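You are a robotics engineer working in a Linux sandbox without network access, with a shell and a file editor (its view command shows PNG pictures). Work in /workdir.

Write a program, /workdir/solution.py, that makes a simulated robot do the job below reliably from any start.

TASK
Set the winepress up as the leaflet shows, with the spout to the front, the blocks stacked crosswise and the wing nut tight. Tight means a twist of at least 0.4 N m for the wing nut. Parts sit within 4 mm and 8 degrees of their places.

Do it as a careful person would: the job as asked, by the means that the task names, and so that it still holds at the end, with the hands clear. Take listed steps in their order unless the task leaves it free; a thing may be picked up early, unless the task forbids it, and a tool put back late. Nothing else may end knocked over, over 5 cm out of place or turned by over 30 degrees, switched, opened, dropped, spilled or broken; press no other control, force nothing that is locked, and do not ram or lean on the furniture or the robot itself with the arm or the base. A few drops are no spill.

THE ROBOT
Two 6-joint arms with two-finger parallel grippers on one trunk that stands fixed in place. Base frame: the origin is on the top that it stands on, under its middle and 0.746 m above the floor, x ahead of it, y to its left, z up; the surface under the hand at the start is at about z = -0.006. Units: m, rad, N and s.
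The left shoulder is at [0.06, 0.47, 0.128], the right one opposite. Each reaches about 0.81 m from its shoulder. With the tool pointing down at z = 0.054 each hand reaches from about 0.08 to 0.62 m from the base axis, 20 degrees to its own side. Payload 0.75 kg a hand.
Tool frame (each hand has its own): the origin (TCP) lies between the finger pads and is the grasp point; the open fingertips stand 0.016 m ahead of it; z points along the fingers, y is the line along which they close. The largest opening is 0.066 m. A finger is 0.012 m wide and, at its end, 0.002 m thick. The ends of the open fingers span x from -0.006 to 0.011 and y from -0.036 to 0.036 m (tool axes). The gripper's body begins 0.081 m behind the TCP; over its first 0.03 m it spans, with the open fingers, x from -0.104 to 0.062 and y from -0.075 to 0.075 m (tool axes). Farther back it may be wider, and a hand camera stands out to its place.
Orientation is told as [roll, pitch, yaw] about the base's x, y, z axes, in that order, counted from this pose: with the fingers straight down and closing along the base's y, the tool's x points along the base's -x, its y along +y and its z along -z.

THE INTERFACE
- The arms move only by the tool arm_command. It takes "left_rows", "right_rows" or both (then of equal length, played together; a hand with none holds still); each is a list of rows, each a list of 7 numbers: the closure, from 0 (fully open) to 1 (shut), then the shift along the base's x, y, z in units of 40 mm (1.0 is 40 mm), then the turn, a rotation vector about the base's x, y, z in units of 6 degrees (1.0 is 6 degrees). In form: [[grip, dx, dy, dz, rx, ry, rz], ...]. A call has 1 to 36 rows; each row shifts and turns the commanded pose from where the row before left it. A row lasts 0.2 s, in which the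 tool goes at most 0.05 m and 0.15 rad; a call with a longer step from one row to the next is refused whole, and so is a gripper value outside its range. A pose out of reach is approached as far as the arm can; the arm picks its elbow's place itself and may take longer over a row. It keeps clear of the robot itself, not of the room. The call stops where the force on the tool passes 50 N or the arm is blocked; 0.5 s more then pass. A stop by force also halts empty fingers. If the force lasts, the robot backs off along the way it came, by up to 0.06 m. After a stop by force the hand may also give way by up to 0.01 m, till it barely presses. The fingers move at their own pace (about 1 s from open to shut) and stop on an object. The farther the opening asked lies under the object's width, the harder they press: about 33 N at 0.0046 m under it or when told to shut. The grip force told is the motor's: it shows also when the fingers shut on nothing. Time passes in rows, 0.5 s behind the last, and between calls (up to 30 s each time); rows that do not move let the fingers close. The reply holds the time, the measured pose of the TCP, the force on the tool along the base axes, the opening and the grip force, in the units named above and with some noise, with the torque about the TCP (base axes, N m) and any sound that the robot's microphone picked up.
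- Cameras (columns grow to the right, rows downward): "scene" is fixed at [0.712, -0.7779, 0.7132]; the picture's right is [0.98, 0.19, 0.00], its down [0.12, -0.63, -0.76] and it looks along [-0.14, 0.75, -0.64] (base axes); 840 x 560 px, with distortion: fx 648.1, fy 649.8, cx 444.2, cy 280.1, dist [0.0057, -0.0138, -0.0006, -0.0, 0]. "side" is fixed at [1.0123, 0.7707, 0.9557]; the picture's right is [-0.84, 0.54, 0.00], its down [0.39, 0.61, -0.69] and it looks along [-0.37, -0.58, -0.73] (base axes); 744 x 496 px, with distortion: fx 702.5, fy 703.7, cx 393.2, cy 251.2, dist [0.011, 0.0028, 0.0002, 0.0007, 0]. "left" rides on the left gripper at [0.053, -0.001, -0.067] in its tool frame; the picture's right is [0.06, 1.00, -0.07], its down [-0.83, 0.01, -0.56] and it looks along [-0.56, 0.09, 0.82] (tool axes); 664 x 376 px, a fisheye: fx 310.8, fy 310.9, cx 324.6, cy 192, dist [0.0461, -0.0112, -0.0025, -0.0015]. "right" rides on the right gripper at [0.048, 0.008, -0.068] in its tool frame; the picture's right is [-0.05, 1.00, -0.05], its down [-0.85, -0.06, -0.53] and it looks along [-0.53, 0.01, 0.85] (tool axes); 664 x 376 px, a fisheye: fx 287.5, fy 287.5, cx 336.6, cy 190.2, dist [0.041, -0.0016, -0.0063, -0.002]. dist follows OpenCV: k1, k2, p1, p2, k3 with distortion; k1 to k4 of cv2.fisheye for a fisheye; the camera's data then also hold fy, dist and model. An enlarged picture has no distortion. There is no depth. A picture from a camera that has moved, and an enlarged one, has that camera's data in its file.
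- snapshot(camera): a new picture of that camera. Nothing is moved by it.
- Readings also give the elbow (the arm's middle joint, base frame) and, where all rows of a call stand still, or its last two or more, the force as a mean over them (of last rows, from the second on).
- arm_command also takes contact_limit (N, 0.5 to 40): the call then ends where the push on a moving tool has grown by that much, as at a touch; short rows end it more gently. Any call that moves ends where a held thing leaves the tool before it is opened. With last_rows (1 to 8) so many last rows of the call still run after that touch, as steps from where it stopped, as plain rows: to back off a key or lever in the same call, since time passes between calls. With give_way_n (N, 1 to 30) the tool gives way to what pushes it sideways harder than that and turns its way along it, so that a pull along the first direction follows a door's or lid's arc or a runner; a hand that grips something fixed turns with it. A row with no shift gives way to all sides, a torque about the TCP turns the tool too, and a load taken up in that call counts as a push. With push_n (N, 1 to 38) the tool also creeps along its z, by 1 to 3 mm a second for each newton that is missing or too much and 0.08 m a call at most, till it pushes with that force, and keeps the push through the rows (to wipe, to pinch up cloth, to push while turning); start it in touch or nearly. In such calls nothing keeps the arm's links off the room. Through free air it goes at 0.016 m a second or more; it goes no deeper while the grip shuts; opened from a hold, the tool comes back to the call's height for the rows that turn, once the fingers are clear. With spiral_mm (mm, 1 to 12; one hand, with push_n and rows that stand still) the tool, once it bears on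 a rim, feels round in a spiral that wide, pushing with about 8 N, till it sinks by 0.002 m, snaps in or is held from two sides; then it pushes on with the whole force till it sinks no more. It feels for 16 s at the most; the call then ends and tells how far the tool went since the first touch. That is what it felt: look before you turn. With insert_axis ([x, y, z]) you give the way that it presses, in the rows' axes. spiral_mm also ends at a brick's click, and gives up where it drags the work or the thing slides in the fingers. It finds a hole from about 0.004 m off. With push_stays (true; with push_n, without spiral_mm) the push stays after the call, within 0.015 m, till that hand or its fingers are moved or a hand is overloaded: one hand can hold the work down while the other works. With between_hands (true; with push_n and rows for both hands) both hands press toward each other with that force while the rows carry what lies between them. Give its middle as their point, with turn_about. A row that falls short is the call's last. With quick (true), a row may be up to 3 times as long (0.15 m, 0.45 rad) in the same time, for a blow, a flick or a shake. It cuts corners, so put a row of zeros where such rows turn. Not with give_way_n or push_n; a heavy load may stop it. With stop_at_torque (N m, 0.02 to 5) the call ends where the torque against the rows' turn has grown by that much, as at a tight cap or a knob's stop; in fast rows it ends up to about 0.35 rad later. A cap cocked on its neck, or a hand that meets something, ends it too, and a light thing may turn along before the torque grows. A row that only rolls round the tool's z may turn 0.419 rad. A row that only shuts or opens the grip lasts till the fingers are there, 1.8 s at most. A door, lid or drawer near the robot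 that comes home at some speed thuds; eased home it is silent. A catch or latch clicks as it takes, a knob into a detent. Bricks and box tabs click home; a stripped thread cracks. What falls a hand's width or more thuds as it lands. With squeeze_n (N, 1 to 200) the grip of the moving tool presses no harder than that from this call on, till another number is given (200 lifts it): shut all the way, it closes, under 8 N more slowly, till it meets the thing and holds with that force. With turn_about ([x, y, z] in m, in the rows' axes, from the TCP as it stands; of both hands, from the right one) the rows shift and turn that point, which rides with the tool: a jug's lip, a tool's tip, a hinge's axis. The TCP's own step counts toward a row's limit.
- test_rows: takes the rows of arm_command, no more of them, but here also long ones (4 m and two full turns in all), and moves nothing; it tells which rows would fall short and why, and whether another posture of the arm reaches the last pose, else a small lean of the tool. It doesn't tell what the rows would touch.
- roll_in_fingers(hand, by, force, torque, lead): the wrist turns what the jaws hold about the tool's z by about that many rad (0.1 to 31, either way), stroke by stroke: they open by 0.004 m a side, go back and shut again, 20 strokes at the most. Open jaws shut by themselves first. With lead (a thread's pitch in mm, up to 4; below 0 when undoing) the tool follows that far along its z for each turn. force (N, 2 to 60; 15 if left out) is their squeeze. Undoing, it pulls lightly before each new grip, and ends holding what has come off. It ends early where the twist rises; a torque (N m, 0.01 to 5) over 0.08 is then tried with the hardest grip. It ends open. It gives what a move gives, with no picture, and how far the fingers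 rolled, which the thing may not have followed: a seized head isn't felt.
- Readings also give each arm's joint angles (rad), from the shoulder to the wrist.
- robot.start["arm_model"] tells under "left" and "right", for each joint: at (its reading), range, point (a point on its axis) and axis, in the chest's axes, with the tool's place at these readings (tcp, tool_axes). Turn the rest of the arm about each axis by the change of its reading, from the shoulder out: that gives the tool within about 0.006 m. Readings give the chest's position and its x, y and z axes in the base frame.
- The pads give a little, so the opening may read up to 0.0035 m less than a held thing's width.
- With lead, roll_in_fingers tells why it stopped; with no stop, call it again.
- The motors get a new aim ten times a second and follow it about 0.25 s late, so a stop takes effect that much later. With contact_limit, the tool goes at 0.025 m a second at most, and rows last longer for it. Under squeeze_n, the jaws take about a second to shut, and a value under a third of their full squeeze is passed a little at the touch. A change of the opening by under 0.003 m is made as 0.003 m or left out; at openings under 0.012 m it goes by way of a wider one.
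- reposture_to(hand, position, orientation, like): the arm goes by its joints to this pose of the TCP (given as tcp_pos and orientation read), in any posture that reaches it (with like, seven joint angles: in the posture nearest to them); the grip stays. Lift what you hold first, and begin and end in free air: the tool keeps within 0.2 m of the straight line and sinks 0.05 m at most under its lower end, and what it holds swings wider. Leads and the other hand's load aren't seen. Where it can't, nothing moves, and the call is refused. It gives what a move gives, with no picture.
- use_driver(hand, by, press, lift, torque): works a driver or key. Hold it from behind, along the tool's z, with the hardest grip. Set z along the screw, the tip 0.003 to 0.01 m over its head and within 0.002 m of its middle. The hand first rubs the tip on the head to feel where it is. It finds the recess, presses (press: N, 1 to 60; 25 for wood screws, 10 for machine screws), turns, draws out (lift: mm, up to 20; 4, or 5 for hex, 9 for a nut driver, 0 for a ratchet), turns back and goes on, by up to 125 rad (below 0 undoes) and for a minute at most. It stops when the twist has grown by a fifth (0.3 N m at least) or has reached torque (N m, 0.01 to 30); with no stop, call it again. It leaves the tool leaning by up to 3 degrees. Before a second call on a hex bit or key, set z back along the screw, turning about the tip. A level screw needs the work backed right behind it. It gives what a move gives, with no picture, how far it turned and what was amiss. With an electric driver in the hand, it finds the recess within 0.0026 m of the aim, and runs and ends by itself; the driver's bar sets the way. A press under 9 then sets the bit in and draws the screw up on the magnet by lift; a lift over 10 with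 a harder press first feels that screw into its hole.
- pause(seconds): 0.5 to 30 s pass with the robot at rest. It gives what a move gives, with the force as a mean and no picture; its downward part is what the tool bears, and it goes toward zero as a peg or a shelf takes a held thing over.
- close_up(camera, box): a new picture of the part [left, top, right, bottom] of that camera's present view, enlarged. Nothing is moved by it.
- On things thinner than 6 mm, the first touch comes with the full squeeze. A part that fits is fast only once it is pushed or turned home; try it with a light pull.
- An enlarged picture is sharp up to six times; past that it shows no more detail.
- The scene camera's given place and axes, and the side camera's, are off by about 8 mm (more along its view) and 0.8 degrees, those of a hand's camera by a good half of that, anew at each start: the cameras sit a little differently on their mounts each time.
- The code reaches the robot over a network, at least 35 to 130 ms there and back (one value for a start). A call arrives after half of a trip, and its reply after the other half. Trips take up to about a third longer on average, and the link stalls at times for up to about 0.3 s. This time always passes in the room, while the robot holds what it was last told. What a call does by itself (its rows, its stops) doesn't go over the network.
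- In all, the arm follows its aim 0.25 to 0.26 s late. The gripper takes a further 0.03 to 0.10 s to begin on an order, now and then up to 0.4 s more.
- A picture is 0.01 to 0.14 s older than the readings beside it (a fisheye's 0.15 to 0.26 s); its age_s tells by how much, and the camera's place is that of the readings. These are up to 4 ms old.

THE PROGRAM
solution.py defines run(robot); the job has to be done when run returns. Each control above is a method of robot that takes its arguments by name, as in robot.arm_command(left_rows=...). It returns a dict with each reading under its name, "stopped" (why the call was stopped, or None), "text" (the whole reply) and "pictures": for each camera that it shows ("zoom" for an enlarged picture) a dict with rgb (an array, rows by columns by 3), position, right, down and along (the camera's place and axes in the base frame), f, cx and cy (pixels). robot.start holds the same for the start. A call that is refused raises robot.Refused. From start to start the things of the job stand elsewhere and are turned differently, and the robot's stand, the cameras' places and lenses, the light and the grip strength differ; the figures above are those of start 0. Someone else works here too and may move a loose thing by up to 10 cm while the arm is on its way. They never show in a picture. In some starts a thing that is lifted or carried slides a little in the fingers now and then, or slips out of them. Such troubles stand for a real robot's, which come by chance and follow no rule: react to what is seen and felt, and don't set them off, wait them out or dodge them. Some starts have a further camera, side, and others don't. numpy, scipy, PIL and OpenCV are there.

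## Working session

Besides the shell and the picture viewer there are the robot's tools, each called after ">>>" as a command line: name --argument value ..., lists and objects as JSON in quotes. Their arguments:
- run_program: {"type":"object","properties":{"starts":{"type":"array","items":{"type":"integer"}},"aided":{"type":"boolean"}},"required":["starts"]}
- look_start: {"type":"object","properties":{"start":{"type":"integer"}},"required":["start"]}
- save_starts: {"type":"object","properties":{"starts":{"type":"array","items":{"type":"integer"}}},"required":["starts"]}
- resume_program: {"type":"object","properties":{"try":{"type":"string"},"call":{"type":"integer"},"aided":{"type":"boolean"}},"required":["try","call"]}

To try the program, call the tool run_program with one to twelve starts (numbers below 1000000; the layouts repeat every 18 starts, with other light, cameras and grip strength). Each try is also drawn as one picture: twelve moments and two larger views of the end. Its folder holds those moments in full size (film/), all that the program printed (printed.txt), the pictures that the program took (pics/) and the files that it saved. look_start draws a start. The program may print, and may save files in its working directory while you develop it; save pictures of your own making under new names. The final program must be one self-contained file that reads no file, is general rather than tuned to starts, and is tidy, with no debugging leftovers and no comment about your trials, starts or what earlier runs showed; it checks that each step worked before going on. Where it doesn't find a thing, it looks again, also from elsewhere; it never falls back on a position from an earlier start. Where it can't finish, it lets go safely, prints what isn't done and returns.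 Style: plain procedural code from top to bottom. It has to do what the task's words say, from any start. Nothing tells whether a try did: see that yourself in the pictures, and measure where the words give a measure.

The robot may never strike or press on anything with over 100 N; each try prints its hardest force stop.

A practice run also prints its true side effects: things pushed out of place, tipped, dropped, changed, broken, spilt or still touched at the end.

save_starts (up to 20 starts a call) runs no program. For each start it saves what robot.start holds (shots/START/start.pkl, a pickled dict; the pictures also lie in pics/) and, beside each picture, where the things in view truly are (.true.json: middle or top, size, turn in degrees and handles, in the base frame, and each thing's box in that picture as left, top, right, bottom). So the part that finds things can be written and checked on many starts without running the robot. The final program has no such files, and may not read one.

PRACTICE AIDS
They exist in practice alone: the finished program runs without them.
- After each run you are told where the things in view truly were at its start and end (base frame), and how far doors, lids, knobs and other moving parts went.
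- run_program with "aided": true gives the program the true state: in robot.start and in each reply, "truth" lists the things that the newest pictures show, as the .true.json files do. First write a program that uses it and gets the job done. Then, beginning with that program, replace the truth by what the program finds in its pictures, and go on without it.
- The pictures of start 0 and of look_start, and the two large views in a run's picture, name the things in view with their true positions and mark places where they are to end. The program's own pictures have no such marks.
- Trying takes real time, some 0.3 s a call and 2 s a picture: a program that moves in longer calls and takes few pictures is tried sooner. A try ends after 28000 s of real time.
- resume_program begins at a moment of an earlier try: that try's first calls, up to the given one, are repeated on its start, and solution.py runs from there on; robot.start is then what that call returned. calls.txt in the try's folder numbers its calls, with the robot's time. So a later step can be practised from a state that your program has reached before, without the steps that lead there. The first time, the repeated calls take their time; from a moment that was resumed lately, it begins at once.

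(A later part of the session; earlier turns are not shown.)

View /workdir/runs/052_start89/film.png

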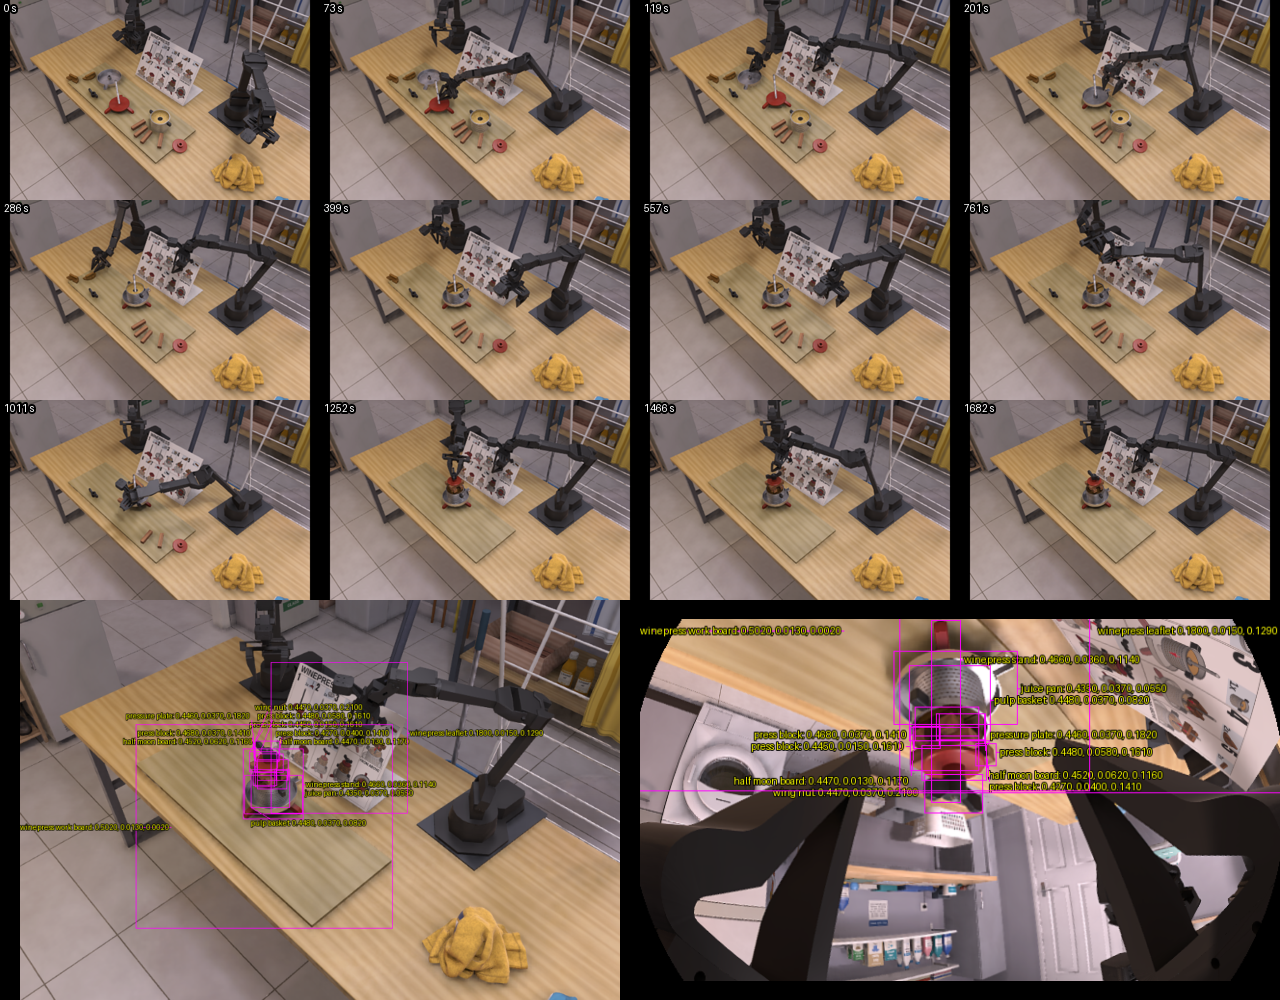

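```bash
cd /workdir && cat src/g_skills.py | sed -n 1,420p
```

```text
# ---------------------------------------------------------------- watching

JUMP = np.array([0.007] * 3 + [0.1] * 3)
FAR_JUMP = np.array([0.04] * 3 + [0.2] * 3)
FLAT = np.array([1, 1, 0, 0, 0, 1])
POOR_MATCH = 0.22


def learn(view):
    """Fits the fingers with what they hold and the things that lie about. Gives how well each one matches.

    The stand answers for all that is on it.
    """
    groups, matches = [fingers(hand) + known([held(hand)]) for hand in sorted(HANDS, key=lambda hand: hand != view["camera"])], {}
    groups.insert(int(view["camera"] in HANDS), [name for name in known(THINGS[2:]) if not carrier(name)])
    for group in filter(None, groups):
        matches.update(fit(view, group))
    if matches.keys() & stack():
        matches["stand"] = max(matches.get(name, 0) for name in stack())
    state["matches"].update(matches)
    return matches


def views_of(name, hand, *further, radius=0.12):
    """The whole view of a hand's camera, and enlarged views of a thing from further cameras."""
    return [picture(hand), *filter(None, [picture(camera, middle_of(name), radius) for camera in further])]


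def jumped(name, views, jump):
    """Where a thing is if it has jumped, as from a slip or a push, and matches clearly better there. The stand takes its load along."""
    names, calm, scores = stack() if name == "stand" else [name], saved(), []
    shown = sorted(((visible_edges(view, names)[2].sum(), view) for view in views), key=lambda pair: -pair[0])
    for spread in (0 * jump, jump * (FLAT if name == "stand" else 1)):
        loosen(names, spread, middle_of(name))
        matches = [np.mean(list(fit(view, names).values()) or 0) for _, view in shown]
        scores.append(np.average([*matches, 0], weights=[*(weight for weight, _ in shown), 10]))
        found = {part: state["belief"][part] for part in names}
        state.update(calm)
    return found if scores[1] > max(scores[0] + 0.06, GOOD_MATCH) else {}


def follow(suspects, views, jump=JUMP):
    """Learns from pictures in which these things may have jumped. Gives the best match of each one that should show."""
    before, matches = saved(), [learn(view) for view in views]
    jumps = list(filter(None, [jumped(name, views, jump) for name in suspects]))
    if jumps:
        state.update(before)
        for found in jumps:
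            state["belief"].update(found)
            loosen(list(found), JUMP / 3 * (FLAT if "stand" in found else 1))
        matches = [learn(view) for view in views]
    return {name: max(match.get(name, 0) for match in matches) for name in set().union(*matches)}


def sees(name, hand, *further, jump=JUMP):
    """Whether any of these cameras shows a thing about where it is believed."""
    views = views_of(name, hand, *further, radius=0.1 + 3 * jump[0])
    return follow([name], views, jump * (1 if carrier(name) else FLAT)).get(name, 0) >= GOOD_MATCH


def check_turn(name, views):
    """Sets the belief right if a round thing is turned otherwise than it says."""
    pose = best_turned(name, place(name), views, 0.035)
    if norm(difference(pose, place(name))) > 0.01:
        state["belief"][name] = pose
        loosen([name], [0.001, 0.001, 0, 0, 0, 0.1])
        follow([name], views)


def forget(names):
    for name in names:
        del state["belief"][name], state["matches"][name]
    raise Trouble(f"the {kind(names[0])} is not where it was")


def check_places(hand):
    """Looks again at whatever matched poorly of late. A part that is gone is forgotten, and the press is sought nearby."""
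    for name in known(THINGS[2:]):
        doubted = state["matches"].get(name, 1) < POOR_MATCH and not carrier(name) and name not in state["seats"]
        if doubted and not sees(name, hand, "scene"):
            if name == "stand":
                sees(name, other(hand), "scene", hand, jump=FAR_JUMP)
                raise Trouble("the stand is not where it was")
            forget([name])


def find_again(name, hand):
    """Makes sure from nearby that a thing and its neighbours still are where they were."""
    loosen([name], 0.001 * SLID)
    if not sees(name, hand):
        state["matches"][name] = 0
    check_places(hand)


def stand_by(hand, busy_poses, swing=0.0):
    """Parks a hand where its camera watches the stand, out of the way of these poses of the other hand."""
    centre, busy = place("stand")[:3, 3], joints_for(other(hand), np.array(busy_poses))
    azimuth = bearing(hand, centre) - swing * np.sign(SHOULDER[hand][1])
    for distance, tilt in ((0.22, 32), (0.28, 35), (0.34, 35), (0.40, 20)):
        pose = frame(centre + 0.29 * Z) @ about(Z, azimuth) @ frame(-distance * X) @ pointing(0, tilt * DEG)
        if np.isfinite(strain(joints_for(hand, pose), 0)) and arms_apart(other(hand), busy, joints_for(hand, pose)) > 0.07:
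            break
    open_to(hand, FULL_OPENING)
    if norm(difference(pose, tool(hand))) > 0.04:
        travel(hand, pose)
        learn(picture(hand))


# ---------------------------------------------------------------- handling a part

def lies_apart(name):
    """Whether a thing is neither in a hand nor on the press."""
    return not carrier(name) and from_spindle(name) > 0.07


def put_off(name):
    """Has a thing that could not be taken looked for anew, and others of its kind taken first."""
    state["missed"].append(name)
    state["matches"][name] = 0
    if lies_apart(name):
        del state["belief"][name]


def holds(hand, name):
    gap = reading(hand, "finger_gap")
    return gap > 0.0008 and any(abs(gap + 0.0015 - width * scale()) < 0.004 for width in WIDTHS[kind(name)])


def check_hold(hand, *cameras):
    """Makes sure that the part is still in the fingers, and looks how it sits there."""
    name = held(hand)
    if not holds(hand, name):
        raise Trouble(f"the {kind(name)} has slipped out of the fingers")
    loosen([name], [0.0007] * 3 + [0.02] * 3, apply(tool(hand), PAD))
    if not sees(name, hand, *cameras):
        loosen([name], [0.003] * 3 + [0.1] * 3, apply(tool(hand), PAD))
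        if not sees(name, hand, other(hand), "scene"):
            raise Trouble(f"the {kind(name)} does not show in the fingers")


def grasp(name, hand, grip):
    """Looks at a thing from nearby and shuts the fingers on it."""
    start = backed_off(place(name) @ grip)
    roomy = least_room(hand, joints_for(hand, start)[None], FULL_OPENING, obstacles())[0] > 0.012
    open_to(hand, FULL_OPENING if roomy else opening_for(name))
    travel(hand, start)
    find_again(name, hand)
    open_to(hand, opening_for(name))
    settle(hand, poised(place(name) @ grip), 0.002, 0.004)
    find_again(name, hand)
    settle(hand, place(name) @ grip, 0.0015)
    open_to(hand, 0)
    if not holds(hand, name):
        put_off(name)
        raise Trouble(f"the fingers did not close on the {kind(name)}")


def back_off(hand):
    """Draws the fingers away, as far as the arm's reach allows."""
    poses = nudged(tool(hand), np.array([[1], [0.7], [0.4]]) * difference(backed_off(tool(hand)), tool(hand)))
    glide(hand, poses[np.isfinite(strain(joints_for(hand, poses), spare=0)).argmax()])


def release(hand, name):
    """Takes the strain off the arm, opens the fingers just enough and draws them away."""
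    drive(hand, [read_joints(hand)])
    open_to(hand, opening_for(name))
    back_off(hand)


def pick(name, hand, grip):
    """Takes a part with this grip, from where it lies or from the other hand."""
    giver = carrier(name)
    grasp(name, hand, grip)
    hand_over(name, hand)
    loosen([name], [0.0015] * 3 + [0.03, 0.03, 0.08], apply(tool(hand), PAD))
    if giver:
        release(giver, name)
    else:
        glide(hand, raised(tool(hand), 0.025), 0.006)
        weigh(hand)
    check_hold(hand)


def let_go(hand):
    name = held(hand)
    hand_over(name, None)
    release(hand, name)
    loosen([name], [0.0015] * 3 + [0.04] * 3)


def carry(hand, pose):
    """Brings the held part to a pose. One that is on the spindle is drawn straight off it first."""
    rise = hover_height(held(hand), inverse(place("stand")) @ place(held(hand)))
    if norm(difference(place(held(hand)), place("stand"))[:2]) < 0.008 and rise > 0:
        glide(hand, raised(tool(hand), rise), 0.006)
    travel(hand, holding(hand, pose))


def placing(hand, pose):
    """The tool's pose that gives the held part this pose, unless the part has slid so far that the arm has no room there."""
    target = holding(hand, pose)
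    joints = joints_for(hand, np.array([target, backed_off(target)]))
    check_reach(hand, np.isfinite(joints))
    if crowding(hand, joints, reading(hand, "finger_gap"), obstacles(held(hand))).max() > 10:
        raise Trouble(f"the {kind(held(hand))} has slid too far in the fingers")
    return target


def put_down(hand, pose):
    name = held(hand)
    carry(hand, raised(pose, 0.02))
    check_hold(hand, "scene")
    settle(hand, placing(hand, raised(pose, 0.006)), 0.003, 0.002)
    glide(hand, holding(hand, raised(pose, -0.001)), 0.003)
    let_go(hand)
    rest_on(name, "board", 0)
    sees(name, hand, "scene")


def hold_out(hand, pose):
    carry(hand, pose)
    settle(hand, holding(hand, pose), 0.004, 0.006)
    check_hold(hand, other(hand))


def on_stand(goal, height=0.0):
    """A goal in the base frame."""
    return raised(place("stand") @ goal, height)


def line_up(hand, goal, height):
    """Brings the held part over its goal, looking and correcting in turn."""
    for _ in range(4):
        settle(hand, placing(hand, on_stand(goal, height)))
        check_hold(hand, other(hand), "scene")
        check_places(other(hand))
        miss = difference(on_stand(goal, height), place(held(hand)))
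        if norm(miss[:2]) < 0.0013 and norm(miss[3:]) < 0.03:
            return


def sinks(hand, goal, height):
    """Lowers the held part to a height over its goal, circling a little if it catches. Tells whether it got there."""
    name, target = held(hand), placing(hand, on_stand(goal, height))
    glide(hand, target, 0.005)
    for radius in (0.002, 0.0035, None):
        if place(name)[2, 3] < on_stand(goal, height)[2, 3] + 0.005:
            check_hold(hand, other(hand))
            return True
        if radius:
            drive(hand, joints_for(hand, frame([*swept((radius, 0), np.linspace(0, 2 * np.pi, 9)), 0 * Z]) @ target))
    return False


def put_on(hand, goal):
    """Sets the held part on the press. One that is over its place already is not lifted any higher.

    A block is let go just short of its seat, so that it does not drag the light parts under it.
    """
    name = held(hand)
    hover, offset = hover_height(name, goal), difference(place(name), on_stand(goal))
    if norm(offset[:2]) < 0.008 and offset[2] < hover - 0.007:
        hover = max(offset[2], 0.024)
    else:
        beside = {"moon": frame(0.012 * X), "block": frame(0.008 * unit(-inverse(goal)[:3, 3] * Y))}.get(kind(name), frame())
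        travel(hand, eased(hand, holding(hand, on_stand(goal @ beside, hover + 0.018))))
    loosen(stack(), 0.0007 * SLID)
    check_hold(hand, other(hand), "scene")
    check_places(other(hand))
    if kind(name) == "moon":
        stages = [(goal @ frame(-0.001 * X), hover), (goal @ frame(-0.0007 * X), 0.01), (goal, 0.002)]
    elif kind(name) == "block":
        stages = [(goal, 0.008), (goal, 0.0025)]
    else:
        stages = [(goal, hover)] + [(goal, height) for height in np.linspace(hover - 0.02, 0.003, int(hover / 0.045) + 1)]
    for _ in range(3):
        line_up(hand, *stages[0])
        if all(sinks(hand, *stage) for stage in stages[1:]):
            break
        glide(hand, holding(hand, on_stand(*stages[0])), 0.006)
    else:
        raise Trouble(f"the {kind(name)} does not go down to its place")
    if kind(name) != "nut":
        settle(hand, holding(hand, on_stand(*stages[-1])), 0.001, 0.0018 if name in BLOCKS else 0.003)
    if name not in BLOCKS:
        glide(hand, holding(hand, on_stand(goal, -0.001)), 0.003)
    for names in [stack()] + [[below] for below in stack()[1:]]:
        loosen(names, 0.0005 * SLID)
    let_go(hand)
    if name in BLOCKS:
        state["belief"][name] = raised(place(name), difference(on_stand(goal), place(name))[2])
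    state["placed"].append(name)


def sits(name, goal, distance, angle):
    """Whether a part is believed to be within this distance and angle of its goal."""
    centre = frame(skin(name).mean(0))
    miss = difference(place(name) @ centre, on_stand(goal) @ centre)
    leaning = np.arccos(min(place(name)[:3, 2] @ place("stand")[:3, 2], 1))
    return norm(miss[:3]) < distance and (leaning if kind(name) in ("plate", "nut") else norm(miss[3:])) < angle


def sits_well(name, goal, age=0.0):
    """Whether a part has room to spare within its bounds.

    Less is asked of one that the press centres, of one that was set anew, and of one that was set so many steps ago.
    """
    count = state["placed"].count(name)
    distance = min({"block": 0.0013, "moon": 0.0019}.get(kind(name), 0.0035) + 0.0004 * count, 0.0035)
    angle = min(2 + count if name in BLOCKS else 4.5, 4.5)
    return sits(name, goal, min(distance + 0.0008 * age, 0.004), min(angle + 2 * age, 7) * DEG)


def vacant(step):
    """The places of a step that are not taken yet."""
    seats = [seat for seated, seat in state["seats"].values() if seated == step]
    return [slot for slot in places(step) if not any(norm(difference(goal, seat)) < 0.015 for goal in slot for seat in seats)]


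def move_on(name, goals):
    """Takes a part one leg further toward one of these goals. Gives the hand, and the goal once the part is there."""
    cost, hand, grip, pose, goal = best_plan(name, goals)
    if cost > 4 + state["pushes"] and name == "nut" and lies_apart(name) and points_nut():
        return hand, None
    if hand is None:
        put_off(name)
        raise Trouble(f"no grip on the {kind(name)} leads to its place")
    state["tried"].append((hand, pose if held(hand) else place(name), grip))
    if not held(other(hand)):
        stand_by(other(hand), [raised(end @ grip, height) for end in (place(name), pose) for height in (0, 0.1, 0.2)])
    if held(hand) != name:
        pick(name, hand, grip)
        return hand, None
    if goal is not None and norm(goal[:2, 3]) < 0.07:
        put_on(hand, goal)
    elif pose[2, 3] > 0.1:
        hold_out(hand, pose)
    else:
        put_down(hand, pose)
    return hand, goal


def aside(name, centre):
    """Free poses on the board that are well away from this point."""
    poses = free_poses(name, obstacles(name))
    poses = poses[norm(poses[:, :3, 3] - centre) > 0.18]
    if len(poses) == 0:
        raise Trouble(f"there is no free spot for the {kind(name)}")
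    return poses


def move_aside(name, centre):
    if all(move_on(name, inverse(place("stand")) @ aside(name, centre))[1] is None for _ in range(6)):
        raise Trouble(f"the {kind(name)} does not get to a free spot")


def unseat(names):
    """These parts have to be set anew, and so has all that lies on them."""
    lowest = min([SEAT[state["seats"][name][0]] for name in names], default=np.inf)
    state["seats"] = {part: seat for part, seat in state["seats"].items() if part not in names and SEAT[seat[0]] <= lowest}


def review(name, hand, step, goal):
    """Looks how a part has come to sit, and whether those beside and under it have stayed in their places."""
    ages = {part: list(SEAT).index(step) - list(SEAT).index(seated) + 0.4 for part, (seated, _) in state["seats"].items()}
    near = [part for part in ages if ages[part] < 2]
    views = views_of(name, hand, other(hand), "scene")
    matches = follow([name, *near], views)
    for part in sorted({name, *near, *stack()[2:]} & {"pan", "basket"}):
        check_turn(part, views)
    if matches.get(name, 0) >= GOOD_MATCH and sits_well(name, goal):
        state["seats"][name], state["tried"] = (step, goal), []
    gone = [part for part in near if part in BLOCKS and matches.get(part, 1) < POOR_MATCH]
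    unseat(gone + [part for part in ages if not sits_well(part, state["seats"][part][1], ages[part])])
    if gone:
        forget(gone)


def misplaced():
    """Looks at the whole press. Gives the parts that are not within the bounds asked."""
    views = views_of("stand", *HANDS, "scene", radius=0.2)
    for name in state["seats"]:
        loosen([name], 0.001 * SLID)
    follow([name for name in stack() if name in ("stand", "pan", *LOOSE_FITS)], views, JUMP * FLAT)
    check_turn("basket" if "basket" in stack() else "pan", views)
    return [name for name, (_, seat) in state["seats"].items() if name != "nut" and not sits(name, seat, 0.004, 8 * DEG)]


def advance(step):
    """Does the next leg of a step. What is in a hand or lies loose on the press comes first, then what lies nearest to it."""
    what, names = "block" if step in ("lower", "upper") else step, [name for name in known(PARTS) if name not in stack()]
    begun = [name for name in names if not lies_apart(name)]
    begun.sort(key=lambda name: (not carrier(name), -middle_of(name)[2]))
    names.sort(key=lambda name: (state["missed"].count(name), from_spindle(name)))
    name = next(iter(begun + [name for name in names if kind(name) == what]), None)
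    if name is None:
        raise Trouble(f"no {what} is to be found")
    goals = [goal for slot in vacant(step) for goal in slot if kind(name) == what and not overlaps(name, on_stand(goal), begun, 0.02)]
    if not goals:
        return move_aside(name, place("stand")[:3, 3])
    hand, goal = move_on(name, goals)
    if goal is not None:
        review(name, hand, step, goal)


def fill(step):
    """Goes on until the places of this step, and of all before it, are taken."""
    for _ in range(30):
        if vacant(step):
            advance(next(earlier for earlier in SEAT if vacant(earlier)))
```

```bash
cd /workdir && awk 'NR>=160 && NR<=260' runs/052_start89/calls.txt | cut -c1-170; ls runs/052_start89/pics | wc -l
```

```text
160 267.3 s close_up
161 271.6 s arm_command
162 275.1 s arm_command
163 275.2 s snapshot
164 280.3 s arm_command
165 280.4 s snapshot
166 282.5 s arm_command
167 284.5 s arm_command
168 285.9 s arm_command
169 287.4 s arm_command
170 287.5 s snapshot
171 289.3 s arm_command
172 290.8 s arm_command
173 292.2 s arm_command
174 293.6 s arm_command
175 295.9 s arm_command
176 296.0 s snapshot
177 305.1 s arm_command
178 305.2 s snapshot
179 305.4 s close_up
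180 308.8 s arm_command
181 308.9 s snapshot
182 310.9 s arm_command
183 312.7 s arm_command
184 312.8 s snapshot
185 314.8 s arm_command
186 316.2 s arm_command
187 317.6 s arm_command
188 319.1 s arm_command
189 320.5 s arm_command
190 321.9 s arm_command
191 323.3 s arm_command
192 325.8 s arm_command
193 325.9 s snapshot
194 327.9 s arm_command
195 330.7 s arm_command
196 330.9 s snapshot
197 339.1 s arm_command
198 339.2 s snapshot
199 339.3 s close_up
200 339.5 s close_up
201 340.5 s snapshot
202 340.6 s close_up
203 342.6 s arm_command
204 344.1 s arm_command
205 344.2 s snapshot
206 344.3 s close_up
207 344.5 s close_up
208 345.4 s snapshot
209 345.6 s close_up
210 348.0 s arm_command
211 348.1 s snapshot
212 348.2 s close_up
213 350.2 s arm_command
214 350.3 s snapshot
215 350.4 s close_up
216 352.4 s arm_command
217 353.9 s arm_command
218 356.2 s arm_command
219 358.6 s arm_command
220 358.7 s snapshot
221 358.9 s close_up
222 359.0 s close_up
223 363.6 s arm_command
224 367.3 s arm_command
225 367.4 s snapshot
226 373.4 s arm_command
227 373.6 s snapshot
228 375.4 s arm_command
229 377.2 s arm_command
230 377.3 s snapshot
231 379.2 s arm_command
232 380.6 s arm_command
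233 382.1 s arm_command
234 383.9 s arm_command
235 386.4 s arm_command
236 389.5 s arm_command
237 389.6 s snapshot
238 392.8 s arm_command
239 392.9 s snapshot
240 397.4 s arm_command
241 399.2 s arm_command
242 399.3 s snapshot
243 402.7 s arm_command
244 402.8 s snapshot
245 402.9 s close_up
246 403.1 s close_up
247 403.3 s close_up
248 413.3 s snapshot
249 413.4 s close_up
250 413.6 s close_up
251 419.3 s arm_command
252 419.4 s snapshot
253 423.9 s arm_command
254 424.0 s snapshot
255 425.8 s arm_command
256 427.6 s arm_command
257 429.1 s arm_command
258 430.5 s arm_command
259 431.9 s arm_command
260 432.0 s snapshot
852
```

```bash
cd /workdir && ls runs/052_start89 | head; ls runs/052_start89/pics | grep png | sed -n 68,130p | tr '\n' ' '; cat dev/trace.py; cat mont.py 2>/dev/null || cat dev/mont.py
```

```text
calls.txt
film
film.png
pics
printed.txt
solution.py
1042_zoom.png 1045_left.png 1046_zoom.png 1047_zoom.png 104_zoom.png 1050_left.png 1051_left.png 1052_zoom.png 1053_zoom.png 105_zoom.png 107_left.png 108_zoom.png 110_left.png 111_zoom.png 114_left.png 115_zoom.png 117_left.png 118_zoom.png 120_left.png 121_zoom.png 127_left.png 128_zoom.png 129_zoom.png 133_left.png 138_left.png 142_left.png 145_left.png 146_zoom.png 147_zoom.png 150_left.png 151_zoom.png 152_zoom.png 154_left.png 155_zoom.png 156_zoom.png 158_left.png 159_zoom.png 162_left.png 163_zoom.png 165_left.png 166_zoom.png 168_left.png 169_zoom.png 171_left.png 172_zoom.png 181_left.png 182_zoom.png 183_zoom.png 187_left.png 189_right.png 195_right.png 201_right.png 204_right.png 205_zoom.png 207_left.png 210_left.png 220_left.png 223_right.png 226_left.png 227_zoom.png 228_zoom.png 229_right.png 230_zoom.png # true places of the stack in each picture, printed where they change
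exec(open('/workdir/dev/off.py').read())
d='runs/'+sys.argv[1]; c0,c1=int(sys.argv[2]),int(sys.argv[3])
restore(d[5:],'end'); s=scale(); last=None
for f in sorted(glob.glob(d+'/p[01]*.pkl')):
    c=int(f[-8:-4])
    if c0<=c<=c1:
        D=pickle.load(open(f,'rb'))
        if not D['truth'] or not any(t['name']=='winepress stand' for t in D['truth']): continue
        T=true_poses(D['truth'],s)[0]
        S=inverse(T['stand'][0])
        o=' '.join(f"{k[:2]}({(S@p)[0,3]*1e3:.0f},{(S@p)[1,3]*1e3:.0f},{(S@p)[2,3]*1e3:.0f} y{heading(S@p)/DEG:.0f})" for k,(p,t) in sorted(T.items(),key=lambda a:(round((S@a[1][0])[2,3],2),(S@a[1][0])[:2,3].sum())) if k not in('stand','board') and norm((S@p)[:2,3])<.06)
        o='st %s %.0f '%((T['stand'][0][:2,3]*1e3).round(),heading(T['stand'][0])/DEG)+o
        if o!=last: print(c,D['view']['camera'],o)
        last=o
import sys
from PIL import Image, ImageDraw
out=sys.argv[1]; cols=int(sys.argv[2]); sc=float(sys.argv[3]); fs=sys.argv[4:]
ims=[Image.open(f).convert('RGB') for f in fs]
ims=[i.resize((int(i.width*sc),int(i.height*sc)),Image.LANCZOS) for i in ims]
w=max(i.width for i in ims);h=max(i.height for i in ims)
W=Image.new('RGB',(w*cols,h*((len(ims)+cols-1)//cols)))
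d=ImageDraw.Draw(W)
for j,im in enumerate(ims):
    W.paste(im,((j%cols)*w,(j//cols)*h)); d.text(((j%cols)*w+3,(j//cols)*h+3),fs[j].replace('runs/','').replace('pics/','')[-45:],fill=(0,255,0))
W.save(out)
```

```bash
cd /workdir && d=runs/052_start89/pics; fs=$(ls $d | grep _right.png | sort -n | awk -F_ '$1>=185 && $1<=480' | head -24 | sed "s#^#$d/#"); python3 mont.py tmp/a.png 4 0.7 $fs; cat $d/195_right.json
```

```text
{"position": [0.438, -0.3435, 0.0662], "right": [-0.0939, 0.9806, -0.1719], "down": [0.0296, 0.1754, 0.984], "along": [0.9951, 0.0874, -0.0456], "f": 282.7, "cx": 328.5, "cy": 186.2, "fy": 282.7, "dist": [0.06, 0.0071, -0.0032, -0.0014], "model": "fisheye", "age_s": 0.236}
```

View /workdir/tmp/a.png

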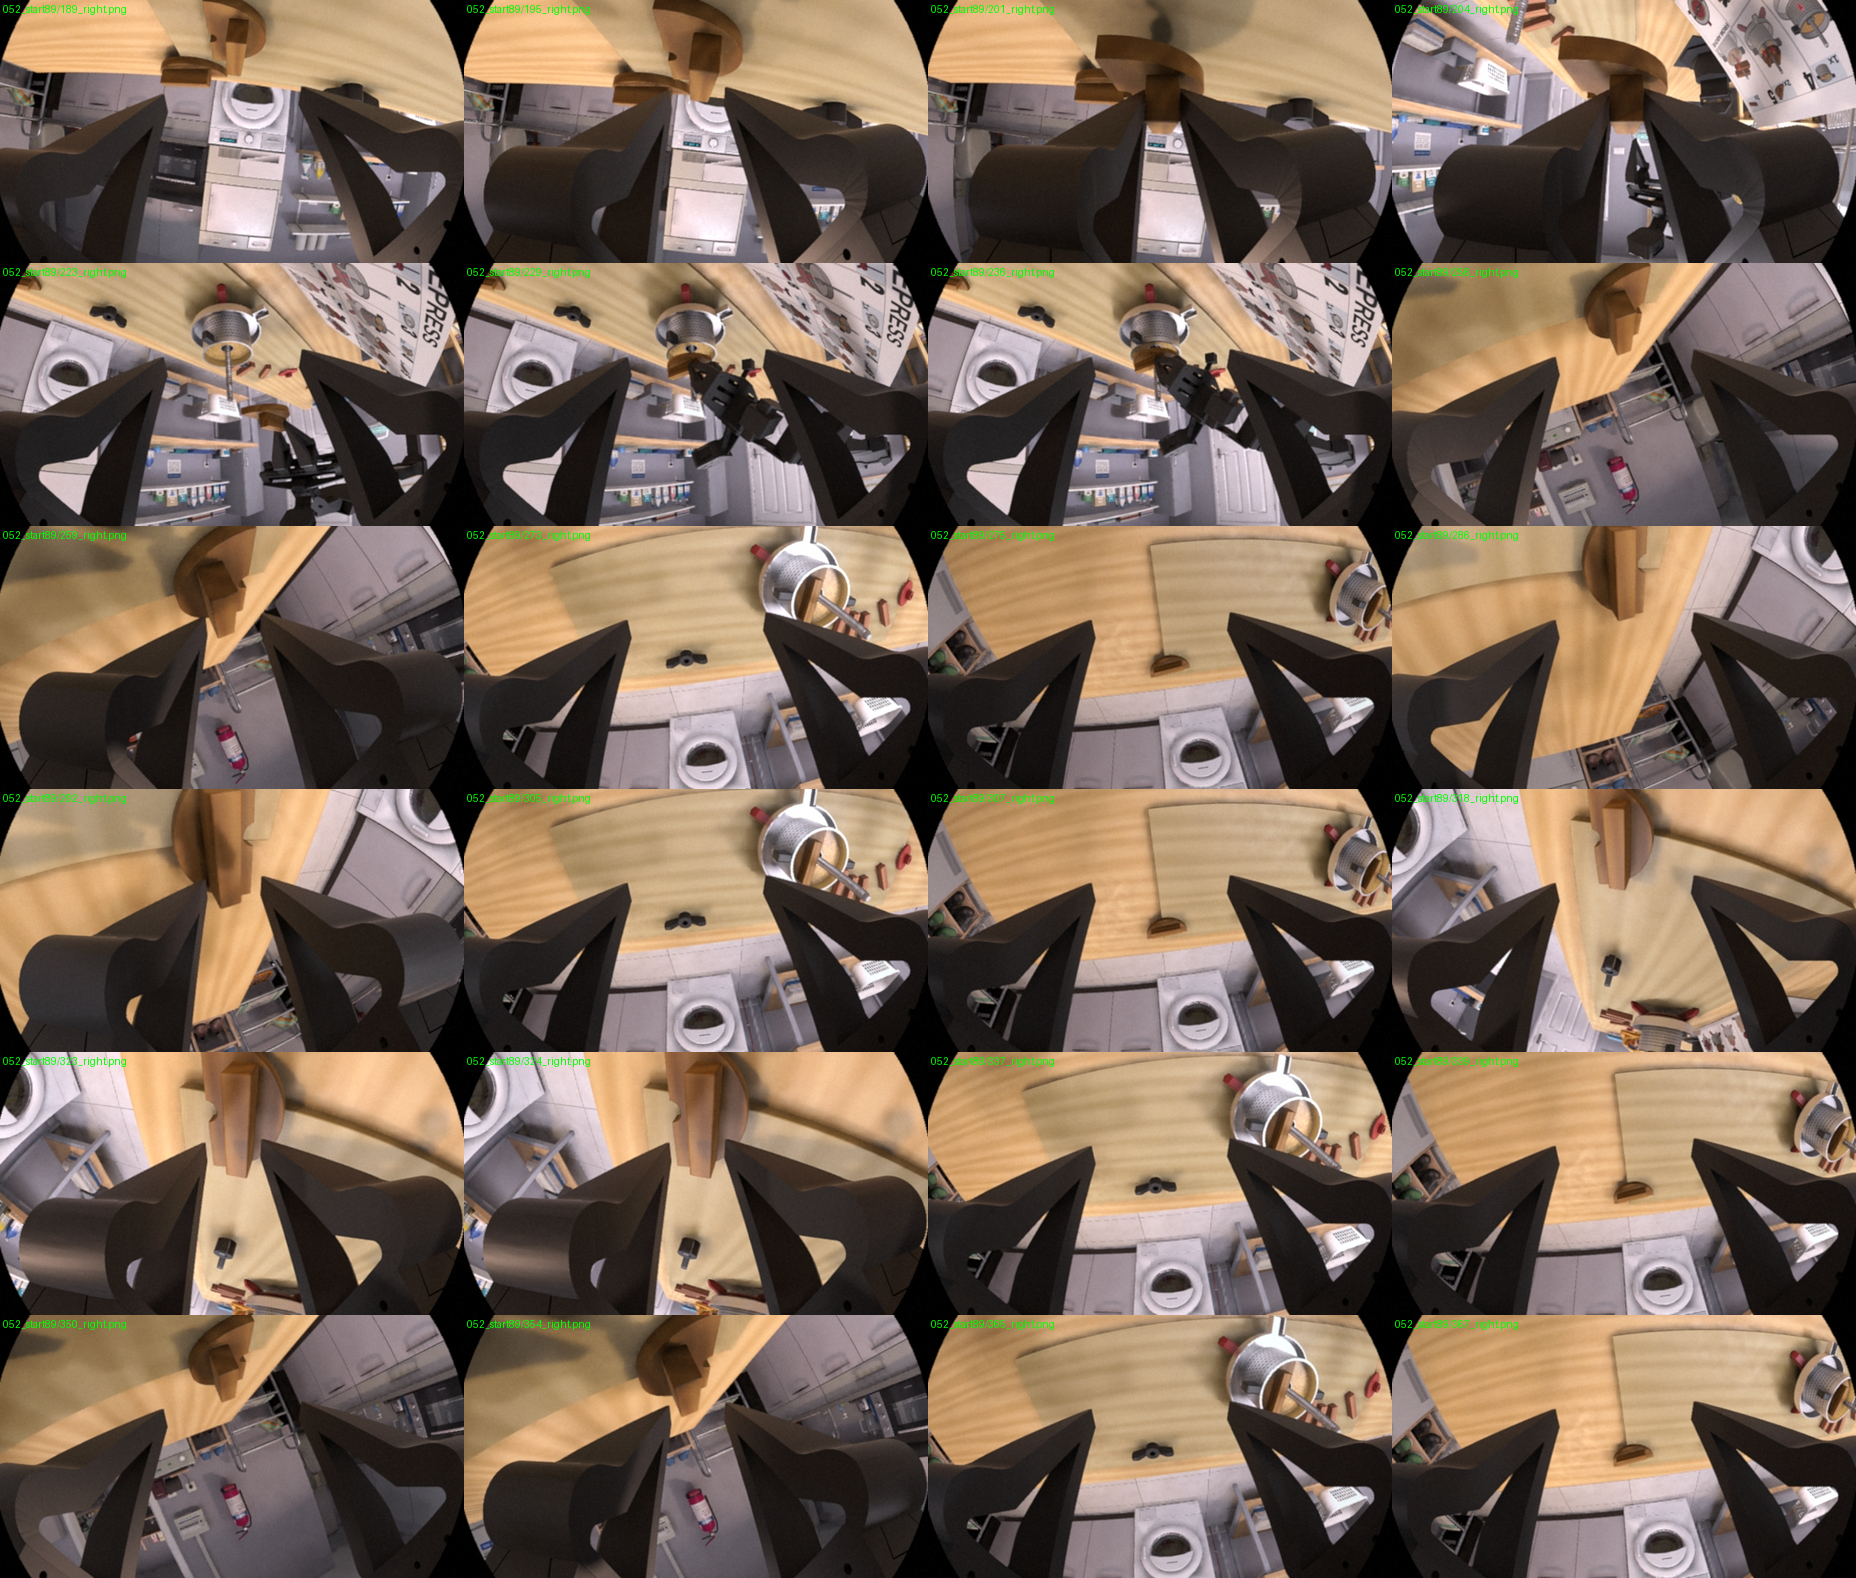

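```bash
cd /workdir
cat dev/hooks.py; python3 build.py dev/tools.py dev/hooks.py
```

```text
import pickle,time,traceback,os
LOGF=open('log.txt','w'); COUNT=[0]; CALLS=[0]; TRUTH=[None]; T0=time.time()
np.set_printoptions(precision=1,suppress=True,linewidth=220)
def log(*a): print(f"c{CALLS[0]} t{state['reply']['time']:.0f}",*a,file=LOGF,flush=True)
def mm(d): return np.r_[d[:3]*1e3,d[3:]/DEG]
def dump(name,**more):
    s={k:v for k,v in state.items() if k not in('robot','lenses','reply','views')}; s['reply']={k:v for k,v in state['reply'].items() if k not in('pictures','truth')}
    pickle.dump(dict(state=s,truth=TRUTH[0],**more),open(name+'.pkl','wb'))
ROWS=open('rows.pkl','wb')
class Spy:
    def __init__(s,r): s.r=r; s.start=r.start; s.Refused=r.Refused; TRUTH[0]=r.start.get('truth')
    def __getattr__(s,n):
        def call(**kw):
            r=getattr(s.r,n)(**kw); CALLS[0]+=1
            if n in('snapshot','close_up'): TRUTH[0]=r.get('truth')
            for k in r:
                if 'sound' in k or 'heard' in k: log('SOUND',r[k])
            if n=='arm_command': pickle.dump((CALLS[0],kw,{k:v for k,v in r.items() if k not in('pictures','truth','text')},{h:held(h) for h in HANDS}),ROWS); ROWS.flush()
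            if r['stopped']: log('STOPPED',r['stopped'])
            return r
        return call
def wrap(name,after=None,before=None):
    f=globals()[name]
    def g(*a,**k):
        if before: before(*a,**k)
        r=f(*a,**k)
        if after: after(r,*a,**k)
        return r
    globals()[name]=g
def _pic(v,*a,**k):
    if v: n=f"p{CALLS[0]:04d}"; cv2.imwrite(n+'.png',v['rgb'][...,::-1]); dump(n,view={k:x for k,x in v.items() if k not in('rgb','reply','across','down','directions')})
wrap('picture',_pic)
def versus(name):
    if not TRUTH[0] or not any(t['name']=='winepress stand' for t in TRUTH[0]): return ''
    T=true_poses(TRUTH[0],S0[0])[0]; c=[k for k in T if kind(k)==kind(name)]
    if not c: return ''
    rel=inverse(place('stand'))@place(name); back=inverse(T['stand'][0]); mid=np.array([v[1] for v in TRUE.values() if v[0]==kind(name)][0])*S0[0]/1e3
    k=min(c,key=lambda k:norm(apply(back@T[k][0],mid)-apply(rel,mid))); t=back@T[k][0]
    return f"| {name} true {apply(t,mid)*1e3-t[:3,:3]@mid*1e3} y{heading(t)/DEG:.0f} t{T[k][1]} err {(apply(rel,mid)-apply(t,mid))*1e3} y{wrapped(heading(rel)-heading(t),np.pi)/DEG:.0f} t{np.arccos(min(rel[2,2],1))/DEG:.0f}"
FOCUS=['stand']; S0=[1]
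wrap('learn',lambda m,v,*a:log('  look',v['camera'],' '.join(f"{k.replace('finger','f').replace(' ','')[:6]}:{x*100:.0f}" for k,x in m.items()),versus(FOCUS[0]) if len(known(['stand',FOCUS[0]]))==2 else ''))
wrap('glide',lambda r,h,p,*a:log('  glide',h,mm(difference(tool(h),p))))
wrap('travel',lambda r,h,p:log('  travel',h,mm(difference(tool(h),p))))
wrap('open_to',lambda r,h,o:o==0 and log('  shut',h,reading(h,'finger_gap')))
def _pick(n,h,g): FOCUS[0]=n; log('PICK',n,h,'at',place(n)[:3,3]*1e3,'grip',apply(g,PAD)*1e3,'tilt %.0f'%(np.arccos(-g[2,2])/DEG),'wall %.0f'%(time.time()-T0))
wrap('pick',before=_pick)
wrap('jumped',lambda r,n,*a:r and log('JUMP',n,mm(difference(r[n],state['belief'][n]))))
wrap('best_turned',lambda r,n,p,v,*a:n in state['belief'] and log('TURN',n,mm(difference(r,p))[5].round()))
wrap('best_plan',lambda r,n,*a:log('PLAN %.1f'%r[0],r[1],n,'goal' if r[4] is not None else r[3] is not None and r[3][:3,3]*1e3))
wrap('weigh',lambda r,h:log(' mass %.3f'%state['mass'][kind(held(h))]))
for _n in ('hold_out','put_on','put_down','let_go','line_up'): wrap(_n,before=lambda *a,_n=_n:log(' '+_n))
wrap('sinks',lambda r,h,g,z:log(' sinks',r,'%.1f'%(z*1e3)))
wrap('sits_well',lambda r,n,g,age=0:(age<1 or not r) and log('SITS',r,n,mm(difference(place(n),on_stand(g))),versus(n)))
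wrap('fill',before=lambda s:(log('STEP',s),dump('step_'+s,call=CALLS[0])))
_run=run
def run(robot):
    pickle.dump({k:v for k,v in robot.start.items()},open('start.pkl','wb'))
    if robot.start.get('truth') and any(t['name']=='winepress stand' for t in robot.start['truth']): S0[0]=true_poses(robot.start['truth'])[1]
    try: _run(Spy(robot))
    except Exception as e: log('FAILED',traceback.format_exc()); print('FAILED',repr(e))
    log('END wall %.0f'%(time.time()-T0)); dump('end',call=CALLS[0])
def tyaw(n): return [(t['centre'][2],t['yaw'],t['tilt']) for t in TRUTH[0] or [] if t['name']==n]
for _n in ('tighten',): wrap(_n,before=lambda *a,_n=_n:(log('STEP',_n),dump('step_'+_n,call=CALLS[0])))
DRV=open('drives.pkl','wb')
def _drv(r,h,path): pickle.dump(dict(c=CALLS[0],h=h,path=np.array(path),q=read_joints(h),aim=state['aim'][h],tau=motor_torques(h),held=held(h),w=weight(h),by=[f.name for f in traceback.extract_stack()]),DRV); DRV.flush()
wrap('drive',_drv)
def stack_truth():
    if not TRUTH[0] or not any(t['name']=='winepress stand' for t in TRUTH[0]): return ''
    T=true_poses(TRUTH[0],S0[0])[0]; S=inverse(T['stand'][0])
    return ' '.join(f"{k[:2]}({(S@p)[0,3]*1e3:.0f},{(S@p)[1,3]*1e3:.0f} y{heading(S@p)/DEG:.0f})" for k,(p,t) in sorted(T.items(),key=lambda a:(round((S@a[1][0])[2,3],2),(S@a[1][0])[:2,3].sum())) if k not in('stand','board') and norm((S@p)[:2,3])<.06)

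def print(*a,file=None,flush=False,_p=print):
    _p(*a,file=file,flush=flush)
    if file is None: log('PRINT',*a)
SEEN=[]
def _things(r,*a):
    if not SEEN or not known(['stand']): return log('SURVEY',known(),'wall %.0f'%(time.time()-T0))
    u=[]
    for t in SEEN[::-1]:
        if sum(t['name']==w['name'] for w in u)<{'press block':4,'half moon board':2}.get(t['name'],1) and not any(norm(np.subtract(t['centre'],w['centre']))<.004 for w in u): u.append(t)
    T,s=true_poses(u); S0[0]=s; o=[]; st=place('stand')[:3,3]-T['stand'][0][:3,3]
    for k in known():
        mid=skin(k).mean(0); ms=[m for m in T if kind(m)==kind(k)]
        if ms:
            m=min(ms,key=lambda m:norm(middle_of(k)-apply(T[m][0],mid))); d=(middle_of(k)-apply(T[m][0],mid)-st)*1e3
            y=wrapped(heading(place(k))-heading(T[m][0]),({'board':180,'leaflet':360}.get(k) or SEARCHES[kind(k)][0])*DEG)/DEG
            if norm(d)>6 or abs(y)>4: o.append(f'{k} {d.round()} y{y:.0f}')
    log('SURVEY missing',[k for k in THINGS if not known([k])],'s %.3f/%.3f'%(scale(),s),(st*1e3).round(),'front %.0f'%(wrapped(heading(place('stand'))-heading(T['stand'][0]))/DEG),*o,'wall %.0f'%(time.time()-T0))
wrap('picture',lambda v,*a:SEEN.extend(TRUTH[0] or []))
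for _n in ('survey','find_front','slide_between_arms'): wrap(_n,_things)
wrap('recover',before=lambda:(log('RECOVER'),dump('recover%d'%CALLS[0],call=CALLS[0])))
_loosen=loosen
def _st(): return [(t['centre'][:2],t['yaw'],t['tilt']) for t in TRUTH[0] or [] if t['name']=='winepress stand']
NT=[0]
def _nt(t): a=t[NT[0] if NT[0]<len(t) else 0:]; NT[0]=len(t); return a
for _n in ('wind','spin'): wrap(_n,lambda r,h:log('WIND',h,' '.join('%.0f'%(x*100) for x in r or [0]),int(r is not None),'gap %.1f'%((difference(place('nut'),place('plate'))[2]-.023*scale())*1e3),'yaw %.0f'%(heading(place('nut'))/DEG),tyaw('wing nut'),_st(),stack_truth()))
SB=[0]
wrap('slide_stand',lambda r,s:log('SLID',s*1e3,'went',mm(difference(place('stand'),SB[0])).round(),'reach',[round(float(reach_to(h,0)),3) for h in HANDS],_st()),before=lambda s:SB.__setitem__(0,place('stand')))
wrap('misplaced',lambda r:log('MISPLACED',r,stack_truth()))
```

>>> run_program --starts '[89,107,109,110]' --aided true

```text
start 89: the program ran to its end; ended at 1415 s after 847 calls; force stops 0; side effects: none; picture: runs/053_start89/film.png
truly, at the start (base frame, m): winepress stand middle [0.567, 0.01, 0.114], turned -98.0 degrees; juice pan middle [0.472, -0.23, 0.022], turned 132.0 degrees; pulp basket middle [0.45, 0.27, 0.045], turned -81.0 degrees; half moon board middle [0.549, -0.335, 0.023], turned 94.0 degrees; half moon board middle [0.642, -0.389, 0.023], turned -163.0 degrees; press block middle [0.545, 0.197, 0.018], turned -180.0 degrees; press block middle [0.563, 0.243, 0.018], turned 7.0 degrees; press block middle [0.561, 0.29, 0.018], turned -162.0 degrees; press block middle [0.519, 0.357, 0.018], turned 42.0 degrees; pressure plate middle [0.457, 0.442, 0.016], turned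 164.0 degrees; wing nut middle [0.619, -0.171, 0.025], turned 95.0 degrees; yellow t-shirt middle [0.355, 0.734, 0.028], its own corners (two of the hem, then the upper outer ends) [[0.433, 0.745, -0.003], [0.362, 0.731, -0.003], [0.297, 0.828, -0.003], [0.416, 0.662, -0.003]], the middle of its top edge [0.269, 0.749, 0.001], 21% lying open; winepress leaflet middle [0.18, 0.015, 0.129], turned 97.0 degrees; winepress work board middle [0.503, 0.013, 0.002], turned 95.0 degrees
truly, at the end (base frame, m): winepress stand middle [0.458, 0.029, 0.114], turned -97.0 degrees; juice pan middle [0.427, 0.032, 0.055], turned -96.0 degrees; pulp basket middle [0.439, 0.03, 0.082], turned -96.0 degrees; half moon board middle [0.436, 0.007, 0.117], turned -97.0 degrees; half moon board middle [0.444, 0.054, 0.116], turned 82.0 degrees; press block middle [0.462, 0.029, 0.141], turned 82.0 degrees; press block middle [0.419, 0.035, 0.141], turned -98.0 degrees; press block middle [0.438, 0.011, 0.161], turned 171.0 degrees; press block middle [0.446, 0.054, 0.161], turned -10.0 degrees; pressure plate middle [0.44, 0.032, 0.182], turned -2.0 degrees; wing nut middle [0.439, 0.031, 0.21], turned 95.0 degrees; winepress leaflet middle [0.18, 0.015, 0.129], turned 97.0 degrees; winepress work board middle [0.503, 0.013, 0.002], turned 95.0 degrees
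Mishap: the fingers did not close on the moon.
The winepress is set up, and its wing nut took 0.64 N m.

start 107: the program ran to its end; ended at 1206 s after 768 calls; force stops 0; side effects: none; picture: runs/053_start107/film.png
truly, at the start (base frame, m): winepress stand middle [0.567, 0.01, 0.114], turned -98.0 degrees; juice pan middle [0.472, -0.23, 0.022], turned 132.0 degrees; pulp basket middle [0.45, 0.27, 0.045], turned -81.0 degrees; half moon board middle [0.549, -0.335, 0.023], turned 94.0 degrees; half moon board middle [0.642, -0.389, 0.023], turned -163.0 degrees; press block middle [0.545, 0.197, 0.018], turned -180.0 degrees; press block middle [0.563, 0.243, 0.018], turned 7.0 degrees; press block middle [0.561, 0.29, 0.018], turned -162.0 degrees; press block middle [0.519, 0.357, 0.018], turned 42.0 degrees; pressure plate middle [0.457, 0.442, 0.016], turned 164.0 degrees; wing nut middle [0.619, -0.171, 0.025], turned 95.0 degrees; winepress leaflet middle [0.18, 0.015, 0.129], turned 97.0 degrees; winepress work board middle [0.503, 0.013, 0.002], turned 95.0 degrees
truly, at the end (base frame, m): winepress stand middle [0.457, 0.026, 0.114], turned -102.0 degrees; juice pan middle [0.426, 0.033, 0.055], turned -102.0 degrees; pulp basket middle [0.438, 0.029, 0.082], turned -102.0 degrees; half moon board middle [0.433, 0.006, 0.117], turned -102.0 degrees; half moon board middle [0.444, 0.052, 0.116], turned 79.0 degrees; press block middle [0.417, 0.035, 0.141], turned 79.0 degrees; press block middle [0.459, 0.025, 0.141], turned -102.0 degrees; press block middle [0.435, 0.009, 0.161], turned 170.0 degrees; press block middle [0.443, 0.051, 0.161], turned -11.0 degrees; pressure plate middle [0.438, 0.031, 0.182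], turned 62.0 degrees; wing nut middle [0.439, 0.03, 0.21], turned 89.0 degrees; winepress leaflet middle [0.18, 0.015, 0.129], turned 97.0 degrees; winepress work board middle [0.504, 0.013, 0.002], turned 95.0 degrees
The winepress is set up, and its wing nut took 0.76 N m.

start 109: the program ran to its end; ended at 1301 s after 782 calls; force stops 0; side effects: none; picture: runs/053_start109/film.png
truly, at the start (base frame, m): winepress stand middle [0.458, 0.004, 0.111], turned 95.0 degrees; juice pan middle [0.473, -0.166, 0.023], turned -61.0 degrees; pulp basket middle [0.432, 0.199, 0.046], turned -62.0 degrees; half moon board middle [0.45, -0.406, 0.019], turned -4.0 degrees; half moon board middle [0.533, -0.329, 0.024], turned 44.0 degrees; press block middle [0.576, 0.19, 0.02], turned -166.0 degrees; press block middle [0.548, 0.223, 0.02], turned 14.0 degrees; press block middle [0.538, 0.297, 0.02], turned 13.0 degrees; press block middle [0.555, 0.365, 0.02], turned 23.0 degrees; pressure plate middle [0.379, 0.353, 0.021], turned 72.0 degrees; wing nut middle [0.6, -0.121, 0.026], turned 135.0 degrees; winepress leaflet middle [0.21, -0.077, 0.132], turned 98.0 degrees; winepress work board middle [0.505, 0.026, 0.005], turned 93.0 degrees
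truly, at the end (base frame, m): winepress stand middle [0.459, 0.022, 0.111], turned 88.0 degrees; juice pan middle [0.489, 0.021, 0.055], turned 88.0 degrees; pulp basket middle [0.477, 0.021, 0.081], turned -92.0 degrees; half moon board middle [0.478, 0.044, 0.114], turned 88.0 degrees; half moon board middle [0.476, -0.002, 0.114], turned -92.0 degrees; press block middle [0.455, 0.022, 0.137], turned 85.0 degrees; press block middle [0.497, 0.02, 0.137], turned -93.0 degrees; press block middle [0.478, 0.041, 0.156], turned -3.0 degrees; press block middle [0.475, 0.0, 0.156], turned 177.0 degrees; pressure plate middle [0.477, 0.02, 0.176], turned -22.0 degrees; wing nut middle [0.477, 0.021, 0.203], turned 46.0 degrees; winepress leaflet middle [0.21, -0.077, 0.132], turned 98.0 degrees; winepress work board middle [0.506, 0.026, 0.005], turned 93.0 degrees
The winepress is set up, and its wing nut took 0.62 N m.

start 110: the program ran to its end; ended at 1271 s after 767 calls; force stops 0; side effects: none; picture: runs/053_start110/film.png
truly, at the start (base frame, m): winepress stand middle [0.453, 0.081, 0.107], turned 110.0 degrees; juice pan middle [0.454, -0.16, 0.019], turned 143.0 degrees; pulp basket middle [0.424, 0.268, 0.041], turned -81.0 degrees; half moon board middle [0.49, -0.353, 0.018], turned 150.0 degrees; half moon board middle [0.622, -0.329, 0.02], turned 61.0 degrees; press block middle [0.551, 0.235, 0.015], turned -5.0 degrees; press block middle [0.583, 0.277, 0.015], turned -169.0 degrees; press block middle [0.579, 0.326, 0.015], turned -176.0 degrees; press block middle [0.546, 0.383, 0.015], turned -165.0 degrees; pressure plate middle [0.469, 0.507, 0.011], turned 156.0 degrees; wing nut middle [0.607, -0.092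, 0.022], turned 97.0 degrees; yellow t-shirt middle [0.389, 0.786, 0.026], its own corners (two of the hem, then the upper outer ends) [[0.468, 0.792, -0.004], [0.396, 0.782, -0.004], [0.337, 0.883, -0.005], [0.446, 0.71, -0.005]], the middle of its top edge [0.304, 0.806, -0.001], 21% lying open; winepress leaflet middle [0.202, 0.016, 0.127], turned 99.0 degrees; winepress work board middle [0.502, 0.067, 0.0], turned 92.0 degrees
truly, at the end (base frame, m): winepress stand middle [0.432, 0.046, 0.107], turned 107.0 degrees; juice pan middle [0.461, 0.055, 0.051], turned 107.0 degrees; pulp basket middle [0.449, 0.05, 0.077], turned -74.0 degrees; half moon board middle [0.457, 0.029, 0.11], turned -73.0 degrees; half moon board middle [0.443, 0.073, 0.11], turned 107.0 degrees; press block middle [0.469, 0.057, 0.133], turned -73.0 degrees; press block middle [0.429, 0.045, 0.133], turned 108.0 degrees; press block middle [0.456, 0.031, 0.152], turned -161.0 degrees; press block middle [0.444, 0.072, 0.152], turned -161.0 degrees; pressure plate middle [0.449, 0.05, 0.173], turned -4.0 degrees; wing nut middle [0.449, 0.052, 0.2], turned 26.0 degrees; winepress leaflet middle [0.202, 0.016, 0.127], turned 99.0 degrees; winepress work board middle [0.502, 0.067, 0.0], turned 92.0 degrees
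The winepress is set up, and its wing nut took 0.73 N m.
```

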